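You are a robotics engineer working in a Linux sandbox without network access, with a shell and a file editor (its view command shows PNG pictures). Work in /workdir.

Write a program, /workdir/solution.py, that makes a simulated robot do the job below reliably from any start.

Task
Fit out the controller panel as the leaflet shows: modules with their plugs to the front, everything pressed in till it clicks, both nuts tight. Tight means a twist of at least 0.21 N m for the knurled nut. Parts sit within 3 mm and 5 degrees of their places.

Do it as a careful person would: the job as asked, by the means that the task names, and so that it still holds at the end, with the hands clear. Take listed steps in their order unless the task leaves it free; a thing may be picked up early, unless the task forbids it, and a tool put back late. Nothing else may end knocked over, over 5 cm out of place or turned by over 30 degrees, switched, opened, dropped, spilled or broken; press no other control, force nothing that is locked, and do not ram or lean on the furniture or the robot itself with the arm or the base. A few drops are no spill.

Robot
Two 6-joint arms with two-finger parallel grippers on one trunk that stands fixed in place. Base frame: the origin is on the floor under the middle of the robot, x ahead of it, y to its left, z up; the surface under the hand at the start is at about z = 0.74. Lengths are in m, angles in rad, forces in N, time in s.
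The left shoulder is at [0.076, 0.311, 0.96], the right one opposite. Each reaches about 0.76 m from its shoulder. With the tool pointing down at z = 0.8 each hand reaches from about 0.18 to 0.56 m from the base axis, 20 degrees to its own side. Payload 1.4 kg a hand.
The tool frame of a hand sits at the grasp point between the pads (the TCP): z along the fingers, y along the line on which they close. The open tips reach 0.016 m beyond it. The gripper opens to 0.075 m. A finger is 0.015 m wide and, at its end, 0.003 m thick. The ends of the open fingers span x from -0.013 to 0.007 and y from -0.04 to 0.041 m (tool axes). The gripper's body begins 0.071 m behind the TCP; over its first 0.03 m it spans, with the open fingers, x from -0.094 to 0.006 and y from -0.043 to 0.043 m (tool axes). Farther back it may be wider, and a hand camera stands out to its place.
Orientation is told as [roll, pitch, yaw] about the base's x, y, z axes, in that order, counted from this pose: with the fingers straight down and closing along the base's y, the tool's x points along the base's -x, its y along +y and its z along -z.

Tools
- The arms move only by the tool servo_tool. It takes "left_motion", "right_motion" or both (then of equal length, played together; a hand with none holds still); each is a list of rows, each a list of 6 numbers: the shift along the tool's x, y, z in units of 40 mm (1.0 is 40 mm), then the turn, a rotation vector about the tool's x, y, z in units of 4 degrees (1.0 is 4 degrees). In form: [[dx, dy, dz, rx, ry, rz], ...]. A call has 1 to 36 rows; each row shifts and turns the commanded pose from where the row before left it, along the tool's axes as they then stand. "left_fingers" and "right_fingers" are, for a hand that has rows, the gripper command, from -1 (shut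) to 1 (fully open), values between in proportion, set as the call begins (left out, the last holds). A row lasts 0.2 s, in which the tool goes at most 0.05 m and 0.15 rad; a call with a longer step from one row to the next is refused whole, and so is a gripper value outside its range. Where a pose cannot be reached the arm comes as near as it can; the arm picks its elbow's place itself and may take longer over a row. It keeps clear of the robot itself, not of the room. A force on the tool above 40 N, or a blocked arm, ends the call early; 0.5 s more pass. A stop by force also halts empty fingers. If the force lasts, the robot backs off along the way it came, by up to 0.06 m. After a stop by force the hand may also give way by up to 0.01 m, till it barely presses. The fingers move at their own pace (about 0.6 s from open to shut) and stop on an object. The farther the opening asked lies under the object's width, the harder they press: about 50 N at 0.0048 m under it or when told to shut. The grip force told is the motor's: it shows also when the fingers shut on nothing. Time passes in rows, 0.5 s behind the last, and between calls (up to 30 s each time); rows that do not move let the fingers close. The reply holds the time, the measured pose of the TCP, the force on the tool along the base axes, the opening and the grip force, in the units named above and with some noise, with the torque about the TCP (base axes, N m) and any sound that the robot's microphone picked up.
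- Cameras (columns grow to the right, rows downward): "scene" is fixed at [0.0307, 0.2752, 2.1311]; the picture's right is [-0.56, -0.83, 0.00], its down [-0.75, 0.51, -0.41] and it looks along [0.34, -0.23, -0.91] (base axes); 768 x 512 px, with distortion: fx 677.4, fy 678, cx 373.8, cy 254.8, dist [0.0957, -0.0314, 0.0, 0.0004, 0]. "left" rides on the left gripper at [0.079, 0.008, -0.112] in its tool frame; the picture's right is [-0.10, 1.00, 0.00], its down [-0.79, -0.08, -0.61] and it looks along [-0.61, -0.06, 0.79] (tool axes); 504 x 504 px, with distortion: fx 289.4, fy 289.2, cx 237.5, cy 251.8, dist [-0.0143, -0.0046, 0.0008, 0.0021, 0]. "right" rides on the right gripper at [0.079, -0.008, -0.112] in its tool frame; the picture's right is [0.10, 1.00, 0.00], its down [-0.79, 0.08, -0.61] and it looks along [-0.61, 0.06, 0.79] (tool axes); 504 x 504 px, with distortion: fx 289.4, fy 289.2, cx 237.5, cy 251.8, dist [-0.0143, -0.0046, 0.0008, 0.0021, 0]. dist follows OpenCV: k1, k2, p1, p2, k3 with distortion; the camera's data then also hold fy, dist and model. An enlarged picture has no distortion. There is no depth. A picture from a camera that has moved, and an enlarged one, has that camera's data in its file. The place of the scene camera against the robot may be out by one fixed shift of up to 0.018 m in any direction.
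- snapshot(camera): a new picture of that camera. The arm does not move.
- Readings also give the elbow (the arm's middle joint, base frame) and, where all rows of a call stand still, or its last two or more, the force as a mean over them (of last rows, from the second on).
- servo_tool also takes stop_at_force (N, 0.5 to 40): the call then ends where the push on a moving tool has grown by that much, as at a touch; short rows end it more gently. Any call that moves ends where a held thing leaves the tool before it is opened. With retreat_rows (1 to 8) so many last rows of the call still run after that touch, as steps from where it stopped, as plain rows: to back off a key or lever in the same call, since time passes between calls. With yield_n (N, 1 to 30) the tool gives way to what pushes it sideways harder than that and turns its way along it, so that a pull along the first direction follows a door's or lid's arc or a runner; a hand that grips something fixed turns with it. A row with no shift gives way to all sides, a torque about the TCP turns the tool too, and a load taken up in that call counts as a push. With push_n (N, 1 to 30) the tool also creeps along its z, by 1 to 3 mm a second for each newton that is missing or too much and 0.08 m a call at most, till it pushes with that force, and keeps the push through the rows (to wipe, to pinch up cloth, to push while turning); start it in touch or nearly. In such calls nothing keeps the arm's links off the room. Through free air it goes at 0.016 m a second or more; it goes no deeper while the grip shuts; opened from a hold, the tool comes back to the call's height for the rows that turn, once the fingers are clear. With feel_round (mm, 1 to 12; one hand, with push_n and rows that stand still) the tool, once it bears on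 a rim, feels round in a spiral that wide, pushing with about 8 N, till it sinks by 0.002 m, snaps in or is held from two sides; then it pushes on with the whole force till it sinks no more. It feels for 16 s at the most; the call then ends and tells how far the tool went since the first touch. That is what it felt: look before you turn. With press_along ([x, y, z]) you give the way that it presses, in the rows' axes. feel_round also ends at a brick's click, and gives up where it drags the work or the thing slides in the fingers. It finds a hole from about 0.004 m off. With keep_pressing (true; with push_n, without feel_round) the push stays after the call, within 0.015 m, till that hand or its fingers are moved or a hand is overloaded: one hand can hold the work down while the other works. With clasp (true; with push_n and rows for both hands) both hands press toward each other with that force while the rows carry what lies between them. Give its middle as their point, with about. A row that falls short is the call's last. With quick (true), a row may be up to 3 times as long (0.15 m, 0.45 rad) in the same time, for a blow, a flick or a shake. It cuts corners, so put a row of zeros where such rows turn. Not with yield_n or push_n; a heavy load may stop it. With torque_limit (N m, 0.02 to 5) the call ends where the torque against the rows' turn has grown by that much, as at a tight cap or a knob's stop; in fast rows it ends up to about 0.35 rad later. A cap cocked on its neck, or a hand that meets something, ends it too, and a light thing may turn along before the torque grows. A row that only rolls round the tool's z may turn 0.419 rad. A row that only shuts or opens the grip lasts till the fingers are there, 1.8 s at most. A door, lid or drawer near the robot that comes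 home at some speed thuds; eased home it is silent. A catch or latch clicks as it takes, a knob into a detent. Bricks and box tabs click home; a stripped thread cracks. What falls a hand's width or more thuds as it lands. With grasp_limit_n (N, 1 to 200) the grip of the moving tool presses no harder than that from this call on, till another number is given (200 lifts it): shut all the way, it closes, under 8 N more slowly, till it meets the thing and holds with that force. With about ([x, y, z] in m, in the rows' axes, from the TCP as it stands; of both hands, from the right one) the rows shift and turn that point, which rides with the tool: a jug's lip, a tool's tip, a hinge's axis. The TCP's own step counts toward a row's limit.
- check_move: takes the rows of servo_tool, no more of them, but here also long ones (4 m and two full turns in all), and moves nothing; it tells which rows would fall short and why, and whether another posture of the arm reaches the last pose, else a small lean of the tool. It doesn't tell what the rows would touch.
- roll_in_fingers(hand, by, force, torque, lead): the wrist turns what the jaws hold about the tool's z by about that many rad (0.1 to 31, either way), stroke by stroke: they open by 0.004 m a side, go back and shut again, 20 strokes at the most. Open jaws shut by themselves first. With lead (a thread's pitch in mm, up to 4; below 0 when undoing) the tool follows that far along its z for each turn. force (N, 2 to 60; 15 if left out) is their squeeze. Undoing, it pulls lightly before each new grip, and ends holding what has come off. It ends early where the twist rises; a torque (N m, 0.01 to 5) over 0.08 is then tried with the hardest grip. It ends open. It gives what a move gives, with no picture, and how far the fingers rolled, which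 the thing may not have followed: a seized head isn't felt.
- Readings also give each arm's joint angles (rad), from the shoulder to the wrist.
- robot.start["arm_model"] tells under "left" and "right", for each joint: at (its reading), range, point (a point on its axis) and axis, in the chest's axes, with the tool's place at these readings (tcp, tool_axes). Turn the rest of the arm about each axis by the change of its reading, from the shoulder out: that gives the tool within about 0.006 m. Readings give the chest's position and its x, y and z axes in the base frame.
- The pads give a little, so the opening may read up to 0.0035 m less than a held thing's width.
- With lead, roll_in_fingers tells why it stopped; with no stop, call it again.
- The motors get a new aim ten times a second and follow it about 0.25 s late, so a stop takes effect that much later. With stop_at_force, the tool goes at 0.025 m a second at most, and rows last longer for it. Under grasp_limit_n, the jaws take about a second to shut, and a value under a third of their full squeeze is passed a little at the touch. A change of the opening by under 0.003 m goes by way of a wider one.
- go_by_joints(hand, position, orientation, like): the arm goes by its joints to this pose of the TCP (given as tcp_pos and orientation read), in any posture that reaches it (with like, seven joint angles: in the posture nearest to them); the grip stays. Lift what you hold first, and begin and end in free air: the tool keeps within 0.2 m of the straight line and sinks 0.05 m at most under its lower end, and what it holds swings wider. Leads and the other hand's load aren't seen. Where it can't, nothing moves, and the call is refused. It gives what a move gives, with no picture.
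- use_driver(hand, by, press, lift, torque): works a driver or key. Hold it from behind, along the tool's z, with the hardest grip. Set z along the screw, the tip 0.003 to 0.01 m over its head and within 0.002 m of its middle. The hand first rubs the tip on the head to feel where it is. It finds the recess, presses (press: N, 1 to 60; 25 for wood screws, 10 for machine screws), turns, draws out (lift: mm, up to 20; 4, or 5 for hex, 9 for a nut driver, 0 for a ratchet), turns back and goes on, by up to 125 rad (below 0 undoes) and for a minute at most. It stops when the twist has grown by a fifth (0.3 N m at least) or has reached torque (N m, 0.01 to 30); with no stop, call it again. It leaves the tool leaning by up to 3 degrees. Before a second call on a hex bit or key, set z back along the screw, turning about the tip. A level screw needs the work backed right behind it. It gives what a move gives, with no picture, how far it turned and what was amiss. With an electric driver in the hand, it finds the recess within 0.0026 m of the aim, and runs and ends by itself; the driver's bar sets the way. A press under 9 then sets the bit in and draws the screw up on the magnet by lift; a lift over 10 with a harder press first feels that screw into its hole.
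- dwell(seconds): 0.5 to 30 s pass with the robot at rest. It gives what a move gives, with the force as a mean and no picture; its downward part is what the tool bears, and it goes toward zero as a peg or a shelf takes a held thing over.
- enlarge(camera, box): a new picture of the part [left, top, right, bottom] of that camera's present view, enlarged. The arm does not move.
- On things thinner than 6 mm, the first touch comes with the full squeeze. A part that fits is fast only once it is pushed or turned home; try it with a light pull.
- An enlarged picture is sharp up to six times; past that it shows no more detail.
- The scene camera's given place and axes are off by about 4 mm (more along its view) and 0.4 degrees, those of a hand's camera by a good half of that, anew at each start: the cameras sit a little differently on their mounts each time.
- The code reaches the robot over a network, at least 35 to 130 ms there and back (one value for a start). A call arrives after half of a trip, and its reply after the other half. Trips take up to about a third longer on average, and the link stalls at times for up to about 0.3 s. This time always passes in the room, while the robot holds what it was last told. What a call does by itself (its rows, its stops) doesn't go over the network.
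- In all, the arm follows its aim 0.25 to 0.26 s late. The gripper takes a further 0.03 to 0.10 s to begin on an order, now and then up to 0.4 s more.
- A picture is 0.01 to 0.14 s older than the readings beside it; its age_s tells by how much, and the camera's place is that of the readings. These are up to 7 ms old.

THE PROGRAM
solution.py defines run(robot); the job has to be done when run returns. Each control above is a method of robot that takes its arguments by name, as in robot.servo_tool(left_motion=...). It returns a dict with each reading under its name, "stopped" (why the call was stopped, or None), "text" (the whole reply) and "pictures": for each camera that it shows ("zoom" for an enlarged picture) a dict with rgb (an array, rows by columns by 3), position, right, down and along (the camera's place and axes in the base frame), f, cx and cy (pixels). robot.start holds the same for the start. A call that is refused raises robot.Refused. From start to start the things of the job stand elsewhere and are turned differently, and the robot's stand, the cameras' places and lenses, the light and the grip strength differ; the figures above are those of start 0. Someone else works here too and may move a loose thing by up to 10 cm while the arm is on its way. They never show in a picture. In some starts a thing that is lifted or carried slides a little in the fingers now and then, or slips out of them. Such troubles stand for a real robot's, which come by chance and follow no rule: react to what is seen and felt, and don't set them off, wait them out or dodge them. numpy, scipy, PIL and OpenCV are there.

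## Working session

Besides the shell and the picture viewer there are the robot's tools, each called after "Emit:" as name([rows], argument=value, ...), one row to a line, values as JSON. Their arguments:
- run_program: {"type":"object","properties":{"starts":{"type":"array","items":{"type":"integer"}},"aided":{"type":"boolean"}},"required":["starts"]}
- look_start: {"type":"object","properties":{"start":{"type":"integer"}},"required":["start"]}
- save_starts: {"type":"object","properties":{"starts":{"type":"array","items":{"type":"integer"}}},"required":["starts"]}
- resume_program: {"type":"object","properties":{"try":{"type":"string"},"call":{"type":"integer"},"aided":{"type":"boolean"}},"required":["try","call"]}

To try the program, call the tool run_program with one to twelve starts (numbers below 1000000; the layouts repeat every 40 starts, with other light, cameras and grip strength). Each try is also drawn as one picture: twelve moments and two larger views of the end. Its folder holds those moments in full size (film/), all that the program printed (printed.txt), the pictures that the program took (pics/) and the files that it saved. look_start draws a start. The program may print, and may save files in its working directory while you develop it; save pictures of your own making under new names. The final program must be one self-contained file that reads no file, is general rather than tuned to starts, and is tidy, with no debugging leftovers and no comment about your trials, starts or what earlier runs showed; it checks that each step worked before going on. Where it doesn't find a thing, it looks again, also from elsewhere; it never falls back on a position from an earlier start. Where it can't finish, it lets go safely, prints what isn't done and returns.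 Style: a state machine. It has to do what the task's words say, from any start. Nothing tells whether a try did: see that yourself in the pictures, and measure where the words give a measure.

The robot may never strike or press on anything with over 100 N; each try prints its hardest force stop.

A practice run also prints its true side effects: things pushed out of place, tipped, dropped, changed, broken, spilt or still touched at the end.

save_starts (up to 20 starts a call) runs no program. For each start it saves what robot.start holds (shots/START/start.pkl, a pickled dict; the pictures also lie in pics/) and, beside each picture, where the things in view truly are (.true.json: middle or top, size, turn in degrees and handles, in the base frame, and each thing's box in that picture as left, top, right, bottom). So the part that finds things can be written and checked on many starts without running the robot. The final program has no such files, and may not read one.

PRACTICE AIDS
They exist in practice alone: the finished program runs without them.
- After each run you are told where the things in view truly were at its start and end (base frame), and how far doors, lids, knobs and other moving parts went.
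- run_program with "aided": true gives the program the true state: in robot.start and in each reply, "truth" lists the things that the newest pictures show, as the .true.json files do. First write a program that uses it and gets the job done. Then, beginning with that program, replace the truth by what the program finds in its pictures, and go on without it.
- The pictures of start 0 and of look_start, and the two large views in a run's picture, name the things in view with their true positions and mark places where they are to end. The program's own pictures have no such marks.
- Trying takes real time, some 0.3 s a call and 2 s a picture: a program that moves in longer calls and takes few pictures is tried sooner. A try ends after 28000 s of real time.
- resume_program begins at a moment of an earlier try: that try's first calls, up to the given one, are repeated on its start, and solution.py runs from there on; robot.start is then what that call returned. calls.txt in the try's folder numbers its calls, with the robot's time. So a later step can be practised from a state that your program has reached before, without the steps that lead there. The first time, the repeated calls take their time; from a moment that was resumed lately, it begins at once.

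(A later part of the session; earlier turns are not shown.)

```bash
cd /workdir; ls; wc -l src/*
```

```text
an2.py
an3.py
an4.py
ana1.py
ba0.py
ba1.py
ba2.py
ba3.py
bal.py
build.py
dev.py
devtail.py
fake.py
feas.py
fing0.py
fing1.py
kin.py
lib0.py
lib1.py
mont.py
ov.py
pics
plot.py
pm0.py
pm1.py
pm2.py
pm3.py
runs
sd0.py
sd1.py
sd2.py
shots
sid.py
sid2.py
solution.py
src
start0
t1.py
tb.py
v
x1.py
x2.py
xcommon.py
  105 src/a_geo.py
  359 src/b_vis.py
  195 src/c_parts.py
  239 src/d_arm.py
  213 src/e_hand.py
  165 src/f_find.py
  219 src/g_plan.py
  424 src/h_job.py
 1919 total
```

```bash
cd /workdir; cat src/a_geo.py src/b_vis.py
```

```text
import collections
import dataclasses
import functools
import itertools

import cv2
import numpy as np
from scipy import ndimage
from scipy.spatial import ConvexHull
from scipy.spatial.transform import Rotation

MM = 1e-3
DEG = np.pi / 180
TABLE_Z = 0.74
UP = np.array([0.0, 0.0, 1.0])
TOOL_DOWN = np.diag([-1.0, 1.0, -1.0])
HANDS = ("left", "right")


# ---------------------------------------------------------------- poses

def unit(v):
    v = np.asarray(v, float)
    return v / np.maximum(np.linalg.norm(v, axis=-1, keepdims=True), 1e-12)


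def turn(rotvec):
    return cv2.Rodrigues(np.asarray(rotvec, float))[0]


def turn_of(R):
    return Rotation.from_matrix(R).as_rotvec()


def turned_about(axis, angle, v):
    angle = np.asarray(angle)[..., None]
    along = (v @ axis)[..., None] * axis
    return along + (v - along) * np.cos(angle) + np.cross(axis, v) * np.sin(angle)


def angle_about(axis, u, v):
    """The turn about the axis that takes u toward v."""
    return np.arctan2(np.cross(u, v) @ axis, (u * v).sum(-1) - (u @ axis) * (v @ axis))


def frame(p=(0, 0, 0), R=None):
    T = np.eye(4)
    T[:3, 3] = p
    if R is not None:
        T[:3, :3] = R
    return T


def shift(x=0.0, y=0.0, z=0.0):
    """A shift given in millimetres."""
    return frame(np.array([x, y, z]) * MM)


def yawed(angle):
    return frame(R=turn(UP * angle))


def leaning(yaw, lean):
    """Tool turn with the closing line level and the tips leaning away from the camera."""
    return frame(R=turn(UP * yaw) @ turn([0, -lean, 0]) @ TOOL_DOWN)


def inv(T):
    return frame(-T[:3, :3].T @ T[:3, 3], T[:3, :3].T)


def apply(T, points):
    return np.asarray(points) @ T[:3, :3].T + T[:3, 3]


def nudged(T, step, pivot=None):
    """T shifted by step[:3] and turned by step[3:] about the pivot (outer axes)."""
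    pivot = T[:3, 3] if pivot is None else pivot
    R = turn(step[3:])
    return frame(pivot + step[:3] + R @ (T[:3, 3] - pivot), R @ T[:3, :3])


def gap(T, goal):
    """The step that nudges T onto the goal."""
    return np.r_[goal[:3, 3] - T[:3, 3], turn_of(goal[:3, :3] @ T[:3, :3].T)]


def between(T, goal, share):
    return nudged(T, gap(T, goal) * share)


def raised(T, height):
    return frame(UP * height) @ T


def yaw_of(T):
    return np.arctan2(T[1, 0] - T[0, 1], T[0, 0] + T[1, 1])


def tilt_of(T):
    return np.arccos(np.clip(T[2, 2], -1, 1))


def wrapped(angle, period=2 * np.pi):
    return (angle + period / 2) % period - period / 2


# ---------------------------------------------------------------- shapes

class Shape:
    """A rigid thing made of convex solids and of outlines on their faces (given in mm)."""

    def __init__(self):
        self.solids = []
        self.paints = []
        self.edges = []

    def prism(self, outline, z0, z1, colour, radius=0.0, smooth=False, creases=True):
        """An upright prism over a counter-clockwise outline; without a colour it only hides and blocks."""
        outline = np.asarray(outline, float)
        low = np.c_[outline, np.full(len(outline), z0)] * MM
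        high = np.c_[outline, np.full(len(outline), z1)] * MM
        along = np.roll(low, -1, 0) - low
        sides = unit(np.c_[along[:, 1], -along[:, 0], along[:, 2]])
        normals = np.vstack([sides, UP, -UP])
        offsets = np.r_[(sides * low).sum(1), z1 * MM, -z0 * MM]
        self.solids.append((normals, offsets, np.vstack([low, high])))
        self.paints.append(colour)
        if colour is not None:
            for i in range(len(outline)):
                j = (i + 1) % len(outline)
                self.edge(high[i], high[j], sides[i], UP, colour, radius, creases)
                self.edge(low[i], low[j], sides[i], -UP, colour, radius, creases)
                self.edge(low[j], high[j], sides[i], sides[j], colour,
                          0 if smooth else radius, creases and not smooth)
        return self

    def box(self, x, y, z, colour, **look):
        return self.prism(rectangle(x, y), z[0], z[1], colour, **look)

    def hull(self, points):
        points = np.asarray(points, float) * MM
        planes = np.unique(ConvexHull(points).equations.round(7), axis=0)
        self.solids.append((planes[:, :3], -planes[:, 3], points))
        self.paints.append(None)
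        return self

    def opening(self, outline, z, colour):
        """The rim of a hole in an upward face of the given colour."""
        rim = np.c_[outline, np.full(len(outline), z)] * MM
        for a, b in zip(rim, np.roll(rim, -1, 0)):
            self.edge(b, a, UP, UP, colour, 0, True)
        return self

    def joined(self, other, pose):
        """This shape with another fixed to it."""
        both, R = Shape(), pose[:3, :3]
        both.solids = self.solids + [(normals @ R.T, offsets + normals @ R.T @ pose[:3, 3], apply(pose, corners))
                                     for normals, offsets, corners in other.solids]
        both.paints = self.paints + other.paints
        both.edges = self.edges + [np.r_[apply(pose, row[:3]), apply(pose, row[3:6]), R @ row[6:9], R @ row[9:12],
                                         row[12:]] for row in other.edges]
        return both

    def edge(self, a, b, face, other_face, colour, radius, crease):
        self.edges.append(np.r_[a, b, face, other_face, colour, radius * MM, crease])

    def table(self):
        return np.array(self.edges, float)

    def corners(self):
        return np.vstack([solid[2] for solid in self.solids])

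    def skin(self):
        """Points all over the solids, closer together on the small ones."""
        skin = []
        for _, _, corners in self.solids:
            spacing = np.clip(np.linalg.norm(np.ptp(corners, axis=0)) / 14, 3 * MM, 9 * MM)
            shares = np.array([(i, j, 16 - i - j) for i in range(17) for j in range(17 - i)]) / 16
            points = (shares @ corners[ConvexHull(corners).simplices]).reshape(-1, 3)
            cells = (points / (spacing * np.array([1, 0.5, 1]))).round()
            skin += [corners, points[np.unique(cells, axis=0, return_index=True)[1]]]
        return np.vstack(skin)

    def hides(self, eye, points, slack=0.0):
        """Which of the points lie behind or inside a solid, seen from the eye (own axes)."""
        rays = points - eye
        hidden = np.zeros(len(points), bool)
        for normals, offsets, _ in self.solids:
            room = offsets + slack - normals @ eye
            rate = rays @ normals.T
            reach = room / np.where(np.abs(rate) < 1e-12, 1e-12, rate)
            enter = np.where(rate < 0, reach, 0).max(1)
            leave = np.where(rate >= 0, reach, 1).min(1)
            hidden |= (enter < leave) & (enter < 1)
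        return hidden

    def top_under(self, point):
        """The height of the highest upright solid under or over a point (own axes), or 0."""
        return max([0.0] + [corners[:, 2].max() for normals, offsets, corners in self.solids
                            if (normals[:-2] @ point < offsets[:-2]).all()])


def rectangle(x, y):
    return np.array([[x[0], y[0]], [x[1], y[0]], [x[1], y[1]], [x[0], y[1]]], float)


def polygon(x, y, radius, sides=20, phase=0.0):
    angle = phase + np.arange(sides) * 2 * np.pi / sides
    return np.c_[x + radius * np.cos(angle), y + radius * np.sin(angle)]


def around(middle, half):
    return middle - half, middle + half


# ---------------------------------------------------------------- pictures

class Picture:
    """A camera picture with its lens and its pose; a coarser grain widens the search for edges in it."""

    def __init__(self, shot, pose=None, grain=1.0):
        self.rgb = np.asarray(shot["rgb"], np.float32)
        self.grain = grain
        axes = np.array([shot["right"], shot["down"], shot["along"]], float).T
        self.pose = frame(shot["position"], Rotation.from_matrix(axes).as_matrix()) if pose is None else pose
        self.focal = np.array([shot["f"], shot.get("fy", shot["f"])], float)
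        self.centre = np.array([shot["cx"], shot["cy"]], float)
        self.dist = np.array(shot.get("dist", np.zeros(5)), float)
        self.size = np.array(self.rgb.shape[1::-1])

    @property
    def eye(self):
        return self.pose[:3, 3]

    def project(self, points):
        """Pixels of the points; those behind the camera land far outside."""
        local = (np.asarray(points) - self.eye) @ self.pose[:3, :3]
        xy = local[..., :2] / np.maximum(local[..., 2:], 1e-3)
        x, y = xy[..., 0], xy[..., 1]
        r2 = np.minimum(x * x + y * y, 1.8)
        k1, k2, p1, p2, k3 = self.dist
        gain = 1 + r2 * (k1 + r2 * (k2 + r2 * k3))
        x0, y0 = np.clip(x, -1.3, 1.3), np.clip(y, -1.3, 1.3)
        bent = np.stack([x * gain + 2 * p1 * x0 * y0 + p2 * (r2 + 2 * x0 * x0),
                         y * gain + 2 * p2 * x0 * y0 + p1 * (r2 + 2 * y0 * y0)], -1)
        return np.where(local[..., 2:] > 0.01, bent * self.focal + self.centre, -1e4)

    def rays(self, pixels):
        matrix = np.array([[self.focal[0], 0, self.centre[0]], [0, self.focal[1], self.centre[1]], [0, 0, 1]])
        xy = cv2.undistortPoints(np.asarray(pixels, float).reshape(-1, 1, 2), matrix, self.dist)[:, 0]
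        return unit(np.c_[xy, np.ones(len(xy))] @ self.pose[:3, :3].T)

    def inside(self, pixels, margin=3):
        return ((pixels > margin) & (pixels < self.size - 1 - margin)).all(-1)

    def sample(self, pixels, image=None):
        flat = np.asarray(pixels, np.float32).reshape(-1, 2)
        count = len(flat)
        flat = np.vstack([flat, np.zeros((-count % 1024 or (count == 0) * 1024, 2), np.float32)])
        image = self.rgb if image is None else image
        out = cv2.remap(image, flat.reshape(-1, 1024, 2), None, cv2.INTER_LINEAR, borderMode=cv2.BORDER_REPLICATE)
        return out.reshape((-1,) + image.shape[2:])[:count].reshape(np.shape(pixels)[:-1] + image.shape[2:])


def likeness(seen, colour):
    """How well (0 to 1) a seen colour fits a paint under unknown shading."""
    colour = np.asarray(colour, np.float32)
    shade = np.clip((seen * colour).sum(-1) / (colour * colour).sum(-1), 0.3, 1.45)
    miss = np.linalg.norm(seen - shade[..., None] * colour, axis=-1)
    return 1 / (1 + (miss / (14 + 0.17 * np.linalg.norm(seen, axis=-1))) ** 4)


class Outline:
    """Points along those edges of a shape that a picture should show."""

    def __init__(self, picture, shape, pose, others=(), spacing=7.0, limit=700):
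        self.picture = picture
        table = shape.table
        eye = apply(inv(pose), picture.eye)
        sight = unit(eye - (table[:, :3] + table[:, 3:6]) / 2)
        facing = np.c_[(table[:, 6:9] * sight).sum(1), (table[:, 9:12] * sight).sum(1)]
        rim = (facing.max(1) > 0) & (facing.min(1) <= 0)
        crease = (facing.min(1) > 0.08) & (table[:, 16] > 0)
        ends = picture.project(apply(pose, table[:, :6].reshape(-1, 2, 3)))
        length = np.minimum(np.linalg.norm(ends[:, 1] - ends[:, 0], axis=1), 1500)
        counts = np.where(rim | crease, np.maximum(np.round(length / spacing - 0.3), length > 2.5), 0).astype(int)
        edge = np.repeat(np.arange(len(table)), counts)
        share = (np.arange(len(edge)) - np.repeat(np.cumsum(counts) - counts, counts) + 0.7) / (counts[edge] + 0.4)
        points = self.points_on(table, edge, share, rim[edge], eye)
        keep = np.flatnonzero(picture.inside(picture.project(apply(pose, points)), 4))
        keep = keep[np.linspace(0, len(keep) - 1, min(len(keep), 2 * limit)).astype(int)]
        near = points[keep] + unit(eye - points[keep]) * (0.4 * MM + 3 * table[edge[keep], 15:16])
        shown = ~shape.hides(eye, near, -0.05 * MM)
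        for other, other_pose, slack in others:
            back = inv(other_pose)
            shown &= ~other.hides(apply(back, picture.eye), apply(back @ pose, near), slack)
        keep = keep[shown]
        keep = keep[np.linspace(0, len(keep) - 1, min(len(keep), limit)).astype(int)]
        self.edge, self.share, self.rim, self.points = edge[keep], share[keep], rim[edge[keep]], points[keep]
        row = table[self.edge]
        self.colour = row[:, 12:15]
        self.trust = np.where(self.rim | (row[:, 15] == 0), 1.0, 0.4)
        self.span = np.minimum(length[self.edge] / np.maximum(counts[self.edge], 1), spacing)
        along = unit(row[:, 3:6] - row[:, :3])
        self.pixels = picture.project(apply(pose, self.points))
        self.along = unit(picture.project(apply(pose, self.points + along * 1e-4)) - self.pixels)
        self.normal = self.along[:, ::-1] * [1, -1]
        outward = np.where(self.rim[:, None], row[:, 6:9] + row[:, 9:12], np.cross(along, row[:, 6:9]))
        side = ((picture.project(apply(pose, self.points + outward * 1e-4)) - self.pixels) * self.normal).sum(1)
        self.normal *= np.where(side < 0, -1, 1)[:, None]

    @staticmethod
    def points_on(table, edge, share, rim, eye):
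        row = table[edge]
        points = row[:, :3] + (row[:, 3:6] - row[:, :3]) * share[:, None]
        corner = row[:, 6:9] + row[:, 9:12]
        grazed = unit(np.cross(row[:, 3:6] - row[:, :3], points - eye))
        grazed *= np.sign((grazed * corner).sum(1))[:, None]
        return points + row[:, 15:16] * (np.where(rim[:, None], grazed, unit(corner)) - corner)

    def __len__(self):
        return len(self.points)

    def measure(self, reach, blur):
        """Finds up to three colour steps across the outline at each point."""
        steps = np.arange(-reach - 5, reach + 6)
        slide = np.linspace(-0.4, 0.4, 5)[None, :, None] * self.span[:, None, None] * self.along[:, None, :]
        grid = (self.pixels[:, None, :] + slide)[:, None] + steps[None, :, None, None] * self.normal[:, None, None, :]
        profile = self.picture.sample(grid).mean(2)
        slope = np.linalg.norm(ndimage.gaussian_filter1d(profile, blur, axis=1, order=1), axis=2)
        level = ndimage.gaussian_filter1d(np.linalg.norm(profile, axis=2), 2.5, axis=1)
        contrast = slope / (level + 90)
        strength = contrast ** 2 / (contrast ** 2 + 0.012 ** 2) * (0.55 + np.minimum(contrast / 0.2, 0.45))
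        strength *= np.roll(likeness(profile, self.colour[:, None, :]), 3, axis=1)
        peak = (slope >= np.roll(slope, 1, 1)) & (slope > np.roll(slope, -1, 1)) & (np.abs(steps) <= reach)
        strength *= peak & self.picture.inside(grid[:, :, 2], 1)
        best = np.argsort(-strength, axis=1)[:, :3].clip(1, len(steps) - 2)
        before, at, after = (np.take_along_axis(slope, best + k, 1) for k in (-1, 0, 1))
        fine = np.clip(0.5 * (before - after) / np.minimum(before - 2 * at + after, -1e-6), -0.5, 0.5)
        self.offsets = steps[best] + fine
        self.strength = np.take_along_axis(strength, best, 1)

    def match(self, pose, width):
        """Each point's miss (px) to its likeliest colour step, and that step's weight."""
        moved = ((self.picture.project(apply(pose, self.points)) - self.pixels) * self.normal).sum(1)
        miss = self.offsets - moved[:, None]
        weight = self.strength / (1 + (miss / width) ** 2) ** 2
        best = weight.argmax(1)[:, None]
        return np.take_along_axis(miss, best, 1)[:, 0], np.take_along_axis(weight, best, 1)[:, 0]

    def slopes(self, pose, pivot):
        """How each point moves across the outline (px) as the pose is nudged."""
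        points = apply(pose, self.points)
        here = self.picture.project(points)
        by_shift = np.stack([((self.picture.project(points + d) - here) * self.normal).sum(1)
                             for d in np.eye(3) * 1e-5], 1) / 1e-5
        return np.c_[by_shift, np.cross(points - pivot, by_shift)]


class Fit:
    """A pose found in pictures: with the share of its outline that was met, and its uncertainty."""

    def __init__(self, pose, score=0.0, count=0, doubt=None):
        self.pose, self.score, self.count, self.doubt = pose, score, count, doubt


def doubt_of(shifts, turns, axes=None):
    """The covariance of a pose that is good to so many mm and degrees along the given axes."""
    sigma = np.r_[np.broadcast_to(shifts, 3) * MM, np.broadcast_to(turns, 3) * DEG]
    both = np.kron(np.eye(2), np.eye(3) if axes is None else axes)
    return both @ np.diag(sigma ** 2) @ both.T


def fit_pose(pictures, shape, start, doubt, others=(), reaches=(10, 5, 3), guess=None, pivot=None):
    """Draws a shape's edges onto the colour steps of the pictures, held near a guess with this doubt."""
    prior = np.linalg.inv(doubt)
    guess = start if guess is None else guess
    anchor = np.zeros(3) if pivot is None else apply(inv(guess), pivot)
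    pose = start
    for reach in reaches:
        outlines = [o for o in (Outline(p, shape, pose, others) for p in pictures) if len(o)]
        if sum(map(len, outlines)) < 12:
            return Fit(pose)
        for outline in outlines:
            outline.measure(round(reach * outline.picture.grain), 1.0 if reach < 8 else 1.3)
        for width in np.geomspace(0.8 * reach, max(1.0, 0.2 * reach), 6):
            centre = apply(pose, anchor)
            away = np.r_[apply(guess, anchor) - centre, gap(pose, guess)[3:]]
            normal, pull = prior.copy(), prior @ away
            for outline in outlines:
                miss, weight = outline.match(pose, width * outline.picture.grain)
                slopes = outline.slopes(pose, centre)
                weighted = slopes.T * (weight * outline.trust / (1.0 + 0.5 * width ** 2) / outline.picture.grain)
                normal += weighted @ slopes
                pull += weighted @ miss
            pose = nudged(pose, np.linalg.solve(normal, pull), centre)
    met = np.concatenate([np.minimum(o.match(pose, 1.8 * o.picture.grain)[1] / 0.45, 1) * o.trust for o in outlines])
    score = met.sum() / sum(o.trust.sum() for o in outlines)
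    return Fit(pose, score, len(met), np.linalg.inv(normal))


def sweep(picture, shape, guesses, doubt, pivot, others=(), keep=3):
    """Slides the guesses across the picture as far as the doubt allows; gives the poses that match best."""
    tried = []
    for guess in guesses:
        outline = Outline(picture, shape, guess, others, limit=200)
        if len(outline) < 12:
            continue
        root = np.linalg.cholesky(doubt)
        points = apply(guess, outline.points)
        moves = np.array([picture.project(apply(nudged(np.eye(4), 0.1 * step, pivot), points)) - outline.pixels
                          for step in root.T]) / 0.1
        drift = moves.mean(1)
        _, sizes, ways = np.linalg.svd((moves - drift[:, None]).reshape(6, -1).T, full_matrices=False)
        radius = np.clip(3 * np.linalg.norm(drift, 2), 5, 70)
        count = min(3, int(sizes[0] / np.sqrt(len(points)) / max(1.5, radius / 15)))
        for share in np.linspace(-2, 2, 2 * count + 1) if count else [0]:
            step = root @ (share * (ways[0] - np.linalg.pinv(drift.T) @ drift.T @ ways[0]))
            tried.append((nudged(guess, step, pivot), root @ np.linalg.pinv(drift.T), radius))
    if not tried:
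        return []
    radius = max(entry[2] for entry in tried)
    scale = max(1.0, radius / 22)
    smooth = cv2.GaussianBlur(picture.rgb, (0, 0), 1.1 * scale)
    level = np.linalg.norm(smooth, axis=2)[..., None] + 90
    dx, dy = (cv2.Sobel(smooth, cv2.CV_32F, *d, scale=scale / 8) / level for d in ((1, 0), (0, 1)))
    tensor = np.dstack([(dx * dx).sum(2), (dx * dy).sum(2), (dy * dy).sum(2)])
    ticks = np.arange(-radius, radius + 0.1, 1.5 * scale)
    slides = np.stack(np.meshgrid(ticks, ticks), -1)
    paints, found = {}, []
    for pose, follow, _ in tried:
        outline = Outline(picture, shape, pose, others, limit=200)
        if len(outline) < 12:
            continue
        spots = outline.pixels + slides[:, :, None, :]
        nx, ny = outline.normal.T
        t = picture.sample(spots, tensor)
        across = t[..., 0] * nx * nx + 2 * t[..., 1] * nx * ny + t[..., 2] * ny * ny
        vote = np.maximum(3 * across - 2 * (t[..., 0] + t[..., 2]), 0)
        vote = np.sqrt(vote / (vote + 0.035 ** 2)) * picture.inside(spots, 0)
        for colour in np.unique(outline.colour, axis=0):
            if tuple(colour) not in paints:
                paints[tuple(colour)] = likeness(smooth, colour).astype(np.float32)
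            own = (outline.colour == colour).all(1)
            inner = spots[:, :, own] - outline.normal[own] * (1.5 + 1.5 * scale)
            vote[:, :, own] *= picture.sample(inner, paints[tuple(colour)])
        score = (vote * outline.trust).sum(2) / (outline.trust.sum() + 8)
        for row, column in np.argwhere((score == ndimage.maximum_filter(score, 7)) & (score > 0.6 * score.max())):
            found.append((score[row, column], nudged(pose, follow @ slides[row, column], pivot)))
    return [pose for _, pose in sorted(found, key=lambda entry: -entry[0])[:keep]]


def find_pose(pictures, shape, guess, doubt, pivot, others=(), good=0.8):
    """Fits a shape at the guess and, unless that is plainly right, wherever else the doubt lets it be."""
    best = fit_pose(pictures, shape, guess, doubt, others, pivot=pivot)
    if best.score < good:
        for start in sweep(pictures[0], shape, [guess], doubt, pivot, others):
            fit = fit_pose(pictures, shape, start, doubt, others, (12, 7, 4, 3), guess, pivot)
            best = fit if fit.score > best.score else best
    return best
```

```bash
cd /workdir; cat src/c_parts.py src/d_arm.py
```

```text
# ---------------------------------------------------------------- the things of the job (mm)

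PAINT = {
    "grey": (115, 122, 128), "white": (215, 218, 218), "yellow": (200, 175, 40), "blue": (45, 90, 185),
    "red": (175, 50, 48), "orange": (220, 125, 45), "teal": (40, 150, 158), "green": (60, 155, 72),
    "black": (46, 47, 50), "socket": (75, 72, 72), "plate": (185, 180, 165), "steel": (155, 158, 155),
    "brass": (182, 143, 47), "paper": (215, 215, 210),
}

# The panel's frame lies in the middle of its plate, on the table, with x pointing away from the robot.
BAYS = [(43.5, 62.0 - 31.0 * i, 16.0) for i in range(5)]
RELAY_SOCKETS = [(-46.6, 96.0 - 30.0 * i, 19.4) for i in range(4)]
FUSE_HOLDERS = [(-46.6, -72.0 - 26.0 * i, 21.4) for i in range(3)]
STUDS = [(-46.6, 128.0), (-46.6, -26.0)]
STUD_SHOULDER = 54.1
STUD_TOP = 78.0
BAR_HOLE = 77.0
MODULE_SOCKET = -12.6


def panel_shape():
    shape = Shape().box((7.4, 79.2), around(0, 83.8), (3, BAYS[0][2]), PAINT["black"])
    shape.box(around(1, 84), around(0, 154), (0, 3), PAINT["plate"], creases=False)
    for x, y, z in BAYS:
        shape.opening(rectangle(around(x, 23.1), around(y, 11.25)), z, PAINT["black"])
    for x, y, z in RELAY_SOCKETS:
        shape.box(around(x, 22.9), around(y, 12.9), (3, z), PAINT["socket"])
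        for side in (-1, 1):
            shape.opening(rectangle(around(x, 9.05), around(y + side * 6.5, 1.12)), z, PAINT["socket"])
    for x, y, z in FUSE_HOLDERS:
        shape.box(around(x, 19.8), around(y, 7.9), (3, z), PAINT["black"])
        for side in (-1, 1):
            shape.opening(rectangle(around(x + side * 7.95, 4.2), around(y, 0.92)), z, PAINT["black"])
    for side in (-1, 1):
        shape.box((21.1, 65.1), sorted((side * 101.0, side * 125.4)), (3, 29.5), PAINT["steel"])
        shape.box((21.1, 65.1), sorted((side * 125.4, side * 137.6)), (3, 29.5), PAINT["blue"])
    for x, y in STUDS:
        shape.prism(polygon(x, y, 7, 6), 3, STUD_SHOULDER, PAINT["steel"])
        shape.prism(polygon(x, y, 4, 16), STUD_SHOULDER, STUD_TOP, PAINT["steel"], smooth=True, creases=False)
    return shape


def module_shape(paint):
    shape = Shape().box(around(0, 28), around(0, 14), (10, 64), paint, radius=1.0)
    shape.box(around(0, 22), around(0, 11), (0, 10), PAINT["black"])
    return shape.opening(rectangle(around(MODULE_SOCKET, 9.6), around(0, 6.25)), 64, paint)


def plug_shape(paint):
    shape = Shape().box(around(0, 12), around(0, 9), (6, 22), paint, radius=1.6)
    return shape.box(around(0, 8), around(0, 6), (0, 6), PAINT["black"])


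def relay_shape(paint):
    shape = Shape().box(around(0, 13.8), around(0, 11), (8.4, 40), paint, radius=2.0)
    shape.box(around(0, 14), around(0, 11), (6, 8.4), PAINT["black"])
    for side in (-1, 1):
        shape.box(around(0, 8), around(side * 6.5, 0.8), (0, 6), None)
    return shape


def fuse_shape(paint):
    shape = Shape().box(around(0, 14.5), around(0, 4.5), (11, 32), paint, radius=1.1)
    for side in (-1, 1):
        shape.box(around(side * 7.9, 3.9), around(0, 0.8), (0, 11), None)
    return shape


def bar_shape(paint):
    shape = Shape().box(around(0, 91), around(0, 11), (0, 8), paint, radius=0.5)
    for side in (-1, 1):
        shape.opening(polygon(side * BAR_HOLE, 0, 4.6, 12), 8, paint)
    return shape


def nut_shape(paint):
    shape = Shape().prism(polygon(0, 0, 14, 24), 0, 12, paint, smooth=True)
    return shape.opening(polygon(0, 0, 4, 12), 12, paint)


def rack_shape(length, height):
    return Shape().box(around(0, 20), around(0, length / 2), (0, height), PAINT["black"])


def rest_shape():
    shape = Shape().box(around(0, 6), around(0, 41), (0, 3), PAINT["black"])
    for side in (-1, 1):
        shape.box(around(0, 20), around(side * 45, 4), (0, 10), PAINT["black"])
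    return shape


@dataclasses.dataclass(frozen=True)
class Kind:
    """A sort of part. Its frame lies under its middle."""

    name: str
    make: object
    height: float
    foot: float  # how far it reaches into its socket
    touch: float  # how far above its seat it first meets the panel
    period: float  # the turn after which it looks the same
    depths: tuple  # how far under its top the fingertips may go
    skews: tuple = (0,)  # by how many degrees the fingers may come down askew and turn it as they shut


MODULE = Kind("module", module_shape, 64, 10, 10, 2 * np.pi, (20, 17, 14), (0, -20, 20))
PLUG = Kind("plug", plug_shape, 22, 6, 6, np.pi, (13.5, 11))
RELAY = Kind("relay", relay_shape, 40, 6, 6, np.pi, (20, 17, 14, 11))
FUSE = Kind("fuse", fuse_shape, 32, 11, 11, np.pi, (17, 14, 7.5))
BAR = Kind("bar", bar_shape, 8, 0, STUD_TOP - STUD_SHOULDER, np.pi, (13, 10, 6.5), (0, -15, 15, -30, 30, -45, 45))
NUT = Kind("nut", nut_shape, 12, 0, STUD_TOP - STUD_SHOULDER - BAR.height, 0, (10.5,))


class Thing:
    """Something on the table, with its pose and the doubt about that pose as far as they are known."""

    def __init__(self, name, shape, loose=False):
        self.name, self.shape, self.loose = name, shape, loose
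        self.pose = self.doubt = None

    def lies(self, pose, doubt=None):
        self.pose, self.doubt = pose, doubt
        return self


class Part(Thing):
    """A part to be fitted, with its seat in the panel's frame."""

    def __init__(self, kind, colour, panel, x, y, rim, yaw=0.0):
        super().__init__(f"{colour} {kind.name}", kind.make(PAINT[colour]), True)
        self.kind, self.colour, self.panel = kind, colour, panel
        self.seat = shift(x, y, rim - kind.foot) @ yawed(yaw)

    @property
    def goal(self):
        return self.panel.pose @ self.seat

    def off_seat(self, pose):
        """The step from the seat, turned as near to the pose as the part's symmetry lets it be, to that pose."""
        yaw = yaw_of(inv(self.goal) @ pose)
        return gap(self.goal @ yawed(yaw - (wrapped(yaw, self.kind.period) if self.kind.period else 0)), pose)


def parts_list(panel):
    """The parts in the leaflet's order."""
    colours = ("grey", "white", "yellow", "blue", "red")
    modules = [Part(MODULE, colour, panel, *bay) for colour, bay in zip(colours, BAYS)]
    plugs = [Part(PLUG, colour, panel, x + MODULE_SOCKET, y, z - MODULE.foot + MODULE.height)
             for colour, (x, y, z) in zip(colours, BAYS)]
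    relays = [Part(RELAY, colour, panel, *socket)
              for colour, socket in zip(("orange", "teal", "teal", "orange"), RELAY_SOCKETS)]
    fuses = [Part(FUSE, colour, panel, *holder) for colour, holder in zip(("yellow", "green", "red"), FUSE_HOLDERS)]
    bar = Part(BAR, "steel", panel, *np.mean(STUDS, 0), STUD_SHOULDER, np.pi / 2)
    nuts = [Part(NUT, "brass", panel, *stud, STUD_SHOULDER + BAR.height) for stud in STUDS]
    return modules + plugs + relays + fuses + [bar] + nuts


# ---------------------------------------------------------------- the gripper (mm, in the tool's frame)

FINGER_TIP = np.array([7.0, 0.0, 16.0])
PAD = np.array([(x, 0, z) for x in np.arange(-23, 7.1, 1.5) for z in np.arange(-14, 16.1, 1.5)
                if x > max(-15 + 0.91 * (z - 3.7), -15 + 0.6 * (z - 3.7))])


@functools.lru_cache(maxsize=None)
def gripper_shape(opening, camera=True):
    """The gripper, with or without its camera, at an opening in whole millimetres."""
    shape = Shape()
    knee = [(7.2, 0, -11.3), (7.2, 7.5, -11.3), (-24, 0, -11.3), (-24, 7.5, -11.3)]
    tip = [(7, 0, 16), (7, 2.9, 16), (-3.8, 0, 16), (-3.8, 2.9, 16), (-15, 0, 3.7), (-15, 5, 3.7)]
    root = [(7.2, 0, -66), (7.2, 26, -66), (7.2, 26, -55), (-42, 0, -40), (-75, 0, -66), (-75, 26, -66)]
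    for side, piece in itertools.product((-1, 1), (tip + knee, knee + root)):
        shape.hull([(x, side * (y + opening / 2), z) for x, y, z in piece])
    shape.box((-94, 8), around(0, 45), (-101, -64), None)
    shape.box((-80, -8), around(0, 36), (-190, -101), None)
    if not camera:
        return shape
    shape.box((-8, 70), around(0, 12), (-135, -105), None)
    cube = np.array(list(itertools.product((-14, 14), (-22, 22), (-26, 2))))
    return shape.hull(cube @ turn([0, -37.6 * DEG, 0]).T + (79, 0, -112))


def finger_edges(opening):
    """Those edges of the two fingers that the hand's camera sees."""
    shape = Shape()
    outline = np.array([(-41.6, 0, -40), (-14.9, 0, 3.7), (-3.75, 0, 15.8), (7, 0, 16), (7, 2.84, 16),
                        (7.2, 7.5, -11.3), (7.2, 25.7, -55)]) * MM
    for side in (-1, 1):
        line = (outline + (0, opening / 2, 0)) * (1, side, 1)
        for i, ends in enumerate(zip(line, line[1:])):
            face = (0, -side, 0) if i < 3 else (1, 0, 0)
            shape.edge(*ends[::-side], face, face, PAINT["black"], 0, True)
    return shape


# ---------------------------------------------------------------- the arms

JOINTS = [0, 1, 3, 4, 5, 6]
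STIFFNESS = np.array([80.0, 80.0, 80.0, 10.0, 10.0, 10.0])
FULL_OPENING = 75.0


class Chain:
    """The kinematics of one arm, for one posture or for many at a time."""

    def __init__(self, model, chest):
        self.zero = np.array(model["at"])[JOINTS]
        self.low, self.high = np.array(model["range"])[JOINTS].T
        self.points = apply(chest, np.array(model["point"])[JOINTS])
        self.axes = unit(np.array(model["axis"])[JOINTS] @ chest[:3, :3].T)
        self.tool = chest @ frame(model["tcp"], Rotation.from_matrix(np.transpose(model["tool_axes"])).as_matrix())
        self.centre = self.points[5] + self.axes[5] * ((self.points[4] - self.points[5]) @ self.axes[5])
        self.straight = self.zero[2] - angle_about(self.axes[1], *np.diff(self.points[1:4], axis=0))
        self.twists = np.zeros((6, 4, 4))
        self.twists[:, :3, :3] = np.cross(np.eye(3), self.axes[:, None, :])
        self.twists[:, :3, 3] = np.cross(self.points, self.axes)

    def forward(self, q):
        """The tool's pose, a point on each joint's axis, and these axes."""
        angles = (q - self.zero)[..., None, None]
        steps = np.eye(4) + np.sin(angles) * self.twists + (1 - np.cos(angles)) * (self.twists @ self.twists)
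        T = np.broadcast_to(np.eye(4), steps.shape[:-3] + (4, 4))
        points, axes = [], []
        for i in range(6):
            points.append(T[..., :3, :3] @ self.points[i] + T[..., :3, 3])
            axes.append(T[..., :3, :3] @ self.axes[i])
            T = T @ steps[..., i, :, :]
        return T @ self.tool, np.stack(points, -2), np.stack(axes, -2)

    def pose(self, q):
        return self.forward(q)[0]

    def jacobian(self, q, point):
        _, points, axes = self.forward(q)
        return np.c_[np.cross(axes, point - points), axes].T

    def inverse(self, goals):
        """The postures with the elbow up that reach the goals, or that stretch toward them."""
        base, shoulder, elbow, wrist = self.points[:4]
        upright, across, _, _, hinge, spindle = self.axes
        moved = goals @ inv(self.tool)
        R = moved[..., :3, :3]
        centre = R @ self.centre + moved[..., :3, 3] - base
        swing = angle_about(upright, self.centre - base, centre)
        pointing = turned_about(upright, -swing, R @ spindle)
        side = np.sign(np.cross(hinge, spindle) @ across)
        nod = side * (np.arcsin(np.clip(pointing @ across, -1, 1)) - np.arcsin(spindle @ across))
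        pitch = angle_about(across, turned_about(hinge, nod, spindle), pointing)
        level = (turned_about(upright, swing, across)[..., None, :] @ R)[..., 0, :]
        roll = angle_about(spindle, level, turned_about(hinge, -nod, across))
        reach = (turned_about(upright, -swing, centre) + base - shoulder
                 - turned_about(across, pitch, self.centre - wrist))
        upper, lower = elbow - shoulder, wrist - elbow
        cosine = (((reach * reach).sum(-1) - upper @ upper - lower @ lower)
                  / (2 * np.linalg.norm(upper) * np.linalg.norm(lower)))
        fold = np.arccos(np.clip(cosine, -1, 1)) - angle_about(across, upper, lower)
        lift = angle_about(across, upper + turned_about(across, fold, lower), reach)
        middle = (self.low + self.high) / 2
        return middle + wrapped(self.zero + np.stack([swing, lift, fold, pitch - lift - fold, nod, roll], -1) - middle)

    def slack(self, q):
        """How far (rad) a posture is from the joints' ends and from a straight elbow."""
        return np.minimum(np.minimum(q - self.low, self.high - q).min(-1), (q[..., 2] - self.straight - 0.2) / 2)

    def levers(self, q):
        """How hard the arm's weight bears on each joint, in rough measure."""
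        _, points, axes = self.forward(q)
        masses = np.stack([points[..., 2, :], points[..., 3, :], self.pose(q)[..., :3, 3]], -2)
        weights = np.array([[0, 0, 0], [1, 1.6, 0.5], [0, 1.6, 0.5], [0, 0, 2], [0, 0, 2], [0, 0, 2]])
        arms = masses[..., None, :, :] - points[..., :, None, :]
        return (np.cross(axes[..., :, None, :], arms)[..., 2] * weights).sum(-1)


class Arm:
    """Drives one arm through its soft, sticky joints and tracks how far it truly lies from its readings."""

    def __init__(self, robot, side):
        self.robot, self.side = robot, side
        start = robot.start
        self.chain = Chain(start["arm_model"][side], frame(start["chest position"]))
        self.q = self.chain.zero
        self.sense = np.zeros(6)
        self.sounds = []
        self.take(start)
        self.aim = self.q.copy()
        # For each joint: how far it rests from its aim, and how far it trails that aim when it moves.
        self.lag = np.c_[np.zeros(6), [5, 14, 10, 9, 7, 6]] * 1e-3
        self.lag_doubt = np.array([np.diag([8e-3, 0.4 * width]) ** 2 for width in self.lag[:, 1]])
        # The errors of the readings: each joint's offset, play and sag, then a shift of the whole arm.
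        self.errors = np.zeros(21)
        self.doubt = np.diag(np.r_[[20, 25, 25, 50, 50, 50], [4, 1.5, 1.5, 2, 3, 3], [0, 15, 15, 30, 20, 0],
                                   [12, 12, 4]] * 1e-3) ** 2

    def take(self, reply):
        """Notes the readings of a reply."""
        self.reply = reply
        self.sounds.append(str(reply.get("heard")))
        turned = Rotation.from_euler("xyz", self.reading("orientation")).as_matrix()
        q = self.chain.inverse(frame(self.reading("tcp_pos"), turned @ TOOL_DOWN))
        self.sense = np.clip(self.sense + (q - self.q) / 2.5e-3, -1, 1)
        self.q = q

    def reading(self, name):
        return np.array(self.reply[f"{self.side}_{name}"], float)

    def heard(self, sound):
        return any(sound in sounds for sounds in self.sounds)

    @property
    def opening(self):
        return float(self.reading("opening")) / MM

    def offsets(self, q, sense):
        offset, play, sag = self.errors[:18].reshape(3, 6)
        return offset + play * sense + sag * self.chain.levers(q)

    def pose_at(self, q, sense):
        return frame(self.errors[18:]) @ self.chain.pose(q + self.offsets(q, sense))

    @property
    def pose(self):
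        """Where the tool truly is."""
        return self.pose_at(self.q, self.sense)

    def solve(self, goals, sense=0.0):
        """The readings at which the tool would truly be at the goals, or as near as the joints allow."""
        true = self.chain.inverse(frame(-self.errors[18:]) @ goals)
        true[..., 2] = np.maximum(true[..., 2], self.chain.straight + 0.15)
        q = true - self.offsets(true - self.offsets(true, sense), sense)
        return np.clip(q, self.chain.low + 0.02, self.chain.high - 0.02)

    def slack(self, goals):
        """How easily the tool gets to the goals; below 0 where it doesn't."""
        return self.chain.slack(self.chain.inverse(frame(-self.errors[18:]) @ goals))

    def sensitivity(self, point):
        """How the errors move what the hand carries at this point."""
        jacobian = self.chain.jacobian(self.q + self.offsets(self.q, self.sense), point - self.errors[18:])
        return np.hstack([jacobian, jacobian * self.sense, jacobian * self.chain.levers(self.q), np.eye(6, 3)])

    def doubt_at(self, point):
        slopes = self.sensitivity(point)
        return slopes @ self.doubt @ slopes.T

    def correct(self, thing, fit, point):
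        """Shares the gap between where a thing was expected and where it was seen between arm and thing."""
        seen = inv(self.pose) @ fit.pose
        own = apply(inv(thing.pose), point)
        slopes = self.sensitivity(point)
        before = slopes @ self.doubt @ slopes.T + thing.doubt
        gain = self.doubt @ slopes.T @ np.linalg.inv(before)
        left = thing.doubt @ np.linalg.inv(before)
        miss = np.r_[apply(fit.pose, own) - point, gap(thing.pose, fit.pose)[3:]]
        thing.pose = nudged(thing.pose, left @ miss, point) if thing.loose else thing.pose
        for _ in range(3):
            now = self.pose @ seen
            self.errors -= gain @ np.r_[apply(now, own) - apply(thing.pose, own), gap(thing.pose, now)[3:]]
        self.doubt = self.doubt - gain @ (before - fit.doubt) @ gain.T
        if thing.loose:
            thing.pose = self.pose @ seen
            thing.doubt = thing.doubt - left @ (before - fit.doubt) @ left.T

    def bend(self, q, force, point, torque=(0, 0, 0)):
        """How far the aim must lie beyond a posture for the tool to push with this force at a point."""
        return self.chain.jacobian(q, point).T @ np.r_[force, torque] / STIFFNESS

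    def aims_for(self, postures):
        """Aims that lead the joints through the postures, each ahead by its joint's friction."""
        rest, width = self.lag.T
        lead = np.clip((self.aim - self.q - rest) / width, -1, 1)
        aims, last = [], self.q
        for q in postures:
            lead = np.clip(lead + (q - last) / 3e-3, -1, 1)
            aims.append(q + rest + width * lead)
            last = q
        return np.array(aims)

    def send(self, aims, opening=None, still=0, **options):
        """Plays the aims, one a row, in as few calls as may be."""
        rows, at = [], self.chain.pose(self.aim)
        for goal in self.chain.pose(np.reshape(aims, (-1, 6))):
            step = gap(at, goal)
            pieces = 1 + int(max(np.linalg.norm(step[:3]) / 0.048, np.linalg.norm(step[3:]) / 0.145))
            for piece in [between(at, goal, (i + 1) / pieces) for i in range(pieces)]:
                local = inv(at) @ piece
                rows.append(np.r_[local[:3, 3] / 0.04, turn_of(local[:3, :3]) / (4 * DEG)].tolist())
                at = piece
        rows += [[0.0] * 6] * still
        if opening is not None:
            options[f"{self.side}_fingers"] = float(np.clip(2 * opening / FULL_OPENING - 1, -1, 1))
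        before = self.q
        for first in range(0, len(rows), 36):
            self.take(self.robot.servo_tool(**{f"{self.side}_motion": rows[first:first + 36]}, **options))
            if self.reply["stopped"]:
                break
        self.aim = self.q.copy() if self.reply["stopped"] else np.reshape(aims, (-1, 6))[-1]
        travel = np.abs(self.q - before).sum()
        self.doubt[:6, :6] += np.diag([1, 1, 1, 2, 2, 2]) ** 2 * (0.6e-3 ** 2 + 2e-3 ** 2 * travel)
        self.doubt[18:, 18:] += np.eye(3) * (0.1e-3 ** 2 + 0.6e-3 ** 2 * travel)
        self.lag_doubt[:, 0, 0] += 0.5e-3 ** 2 + 4e-3 ** 2 * travel

    def glide(self, poses, speed=1.0, opening=None, still=0):
        """Moves through free air along the poses, easing in and out, and learns how the joints trail."""
        poses = [self.pose] + list(poses)
        fine = [self.pose]
        for a, b in zip(poses, poses[1:]):
            step = gap(a, b)
            pieces = 1 + int(max(np.linalg.norm(step[:3]) / 0.02, np.linalg.norm(step[3:]) / 0.1))
            fine += [between(a, b, (i + 1) / pieces) for i in range(pieces)]
        path = self.solve(np.array(fine), self.sense)
        heading = np.clip(self.sense + (path[-1] - path[max(-3, -len(path))]) / 2.5e-3, -1, 1)
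        path += np.linspace(0, 1, len(path))[:, None] * (self.offsets(self.q, self.sense) - self.offsets(self.q, heading))
        steps = np.array([gap(a, b) for a, b in zip(fine, fine[1:])])
        effort = np.maximum(np.linalg.norm(steps[:, :3], axis=1) / 0.04, np.linalg.norm(steps[:, 3:], axis=1) / 0.12)
        marks = np.r_[0, np.cumsum(effort + 1e-9)]
        count = int(np.ceil(marks[-1] / speed + 2 * min(1.0, 4 * marks[-1]) + 0.5))
        pace = np.minimum(np.minimum(np.arange(count) + 0.7, count - 0.6 - np.arange(count)), 2.0)
        at = np.cumsum(pace) / pace.sum() * marks[-1]
        postures = np.transpose([np.interp(at, marks, joint) for joint in path.T])
        tail = postures[-1] - np.vstack([self.q, postures])[max(-4, -count - 1)]
        self.send(self.aims_for(postures), opening, still)
        if not self.reply["stopped"]:
            self.learn_lag(tail)

    def learn_lag(self, tail):
        for joint in np.flatnonzero(np.abs(tail) > 6e-3):
            row = np.array([1.0, np.sign(tail[joint])])
            doubt = self.lag_doubt[joint]
            gain = doubt @ row / (row @ doubt @ row + 2.5e-3 ** 2)
            self.lag[joint] += gain * np.clip(self.aim[joint] - self.q[joint] - row @ self.lag[joint], -0.02, 0.02)
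            self.lag[joint, 1] = max(self.lag[joint, 1], 2e-3)
            self.lag_doubt[joint] = doubt - np.outer(gain, row @ doubt)
```

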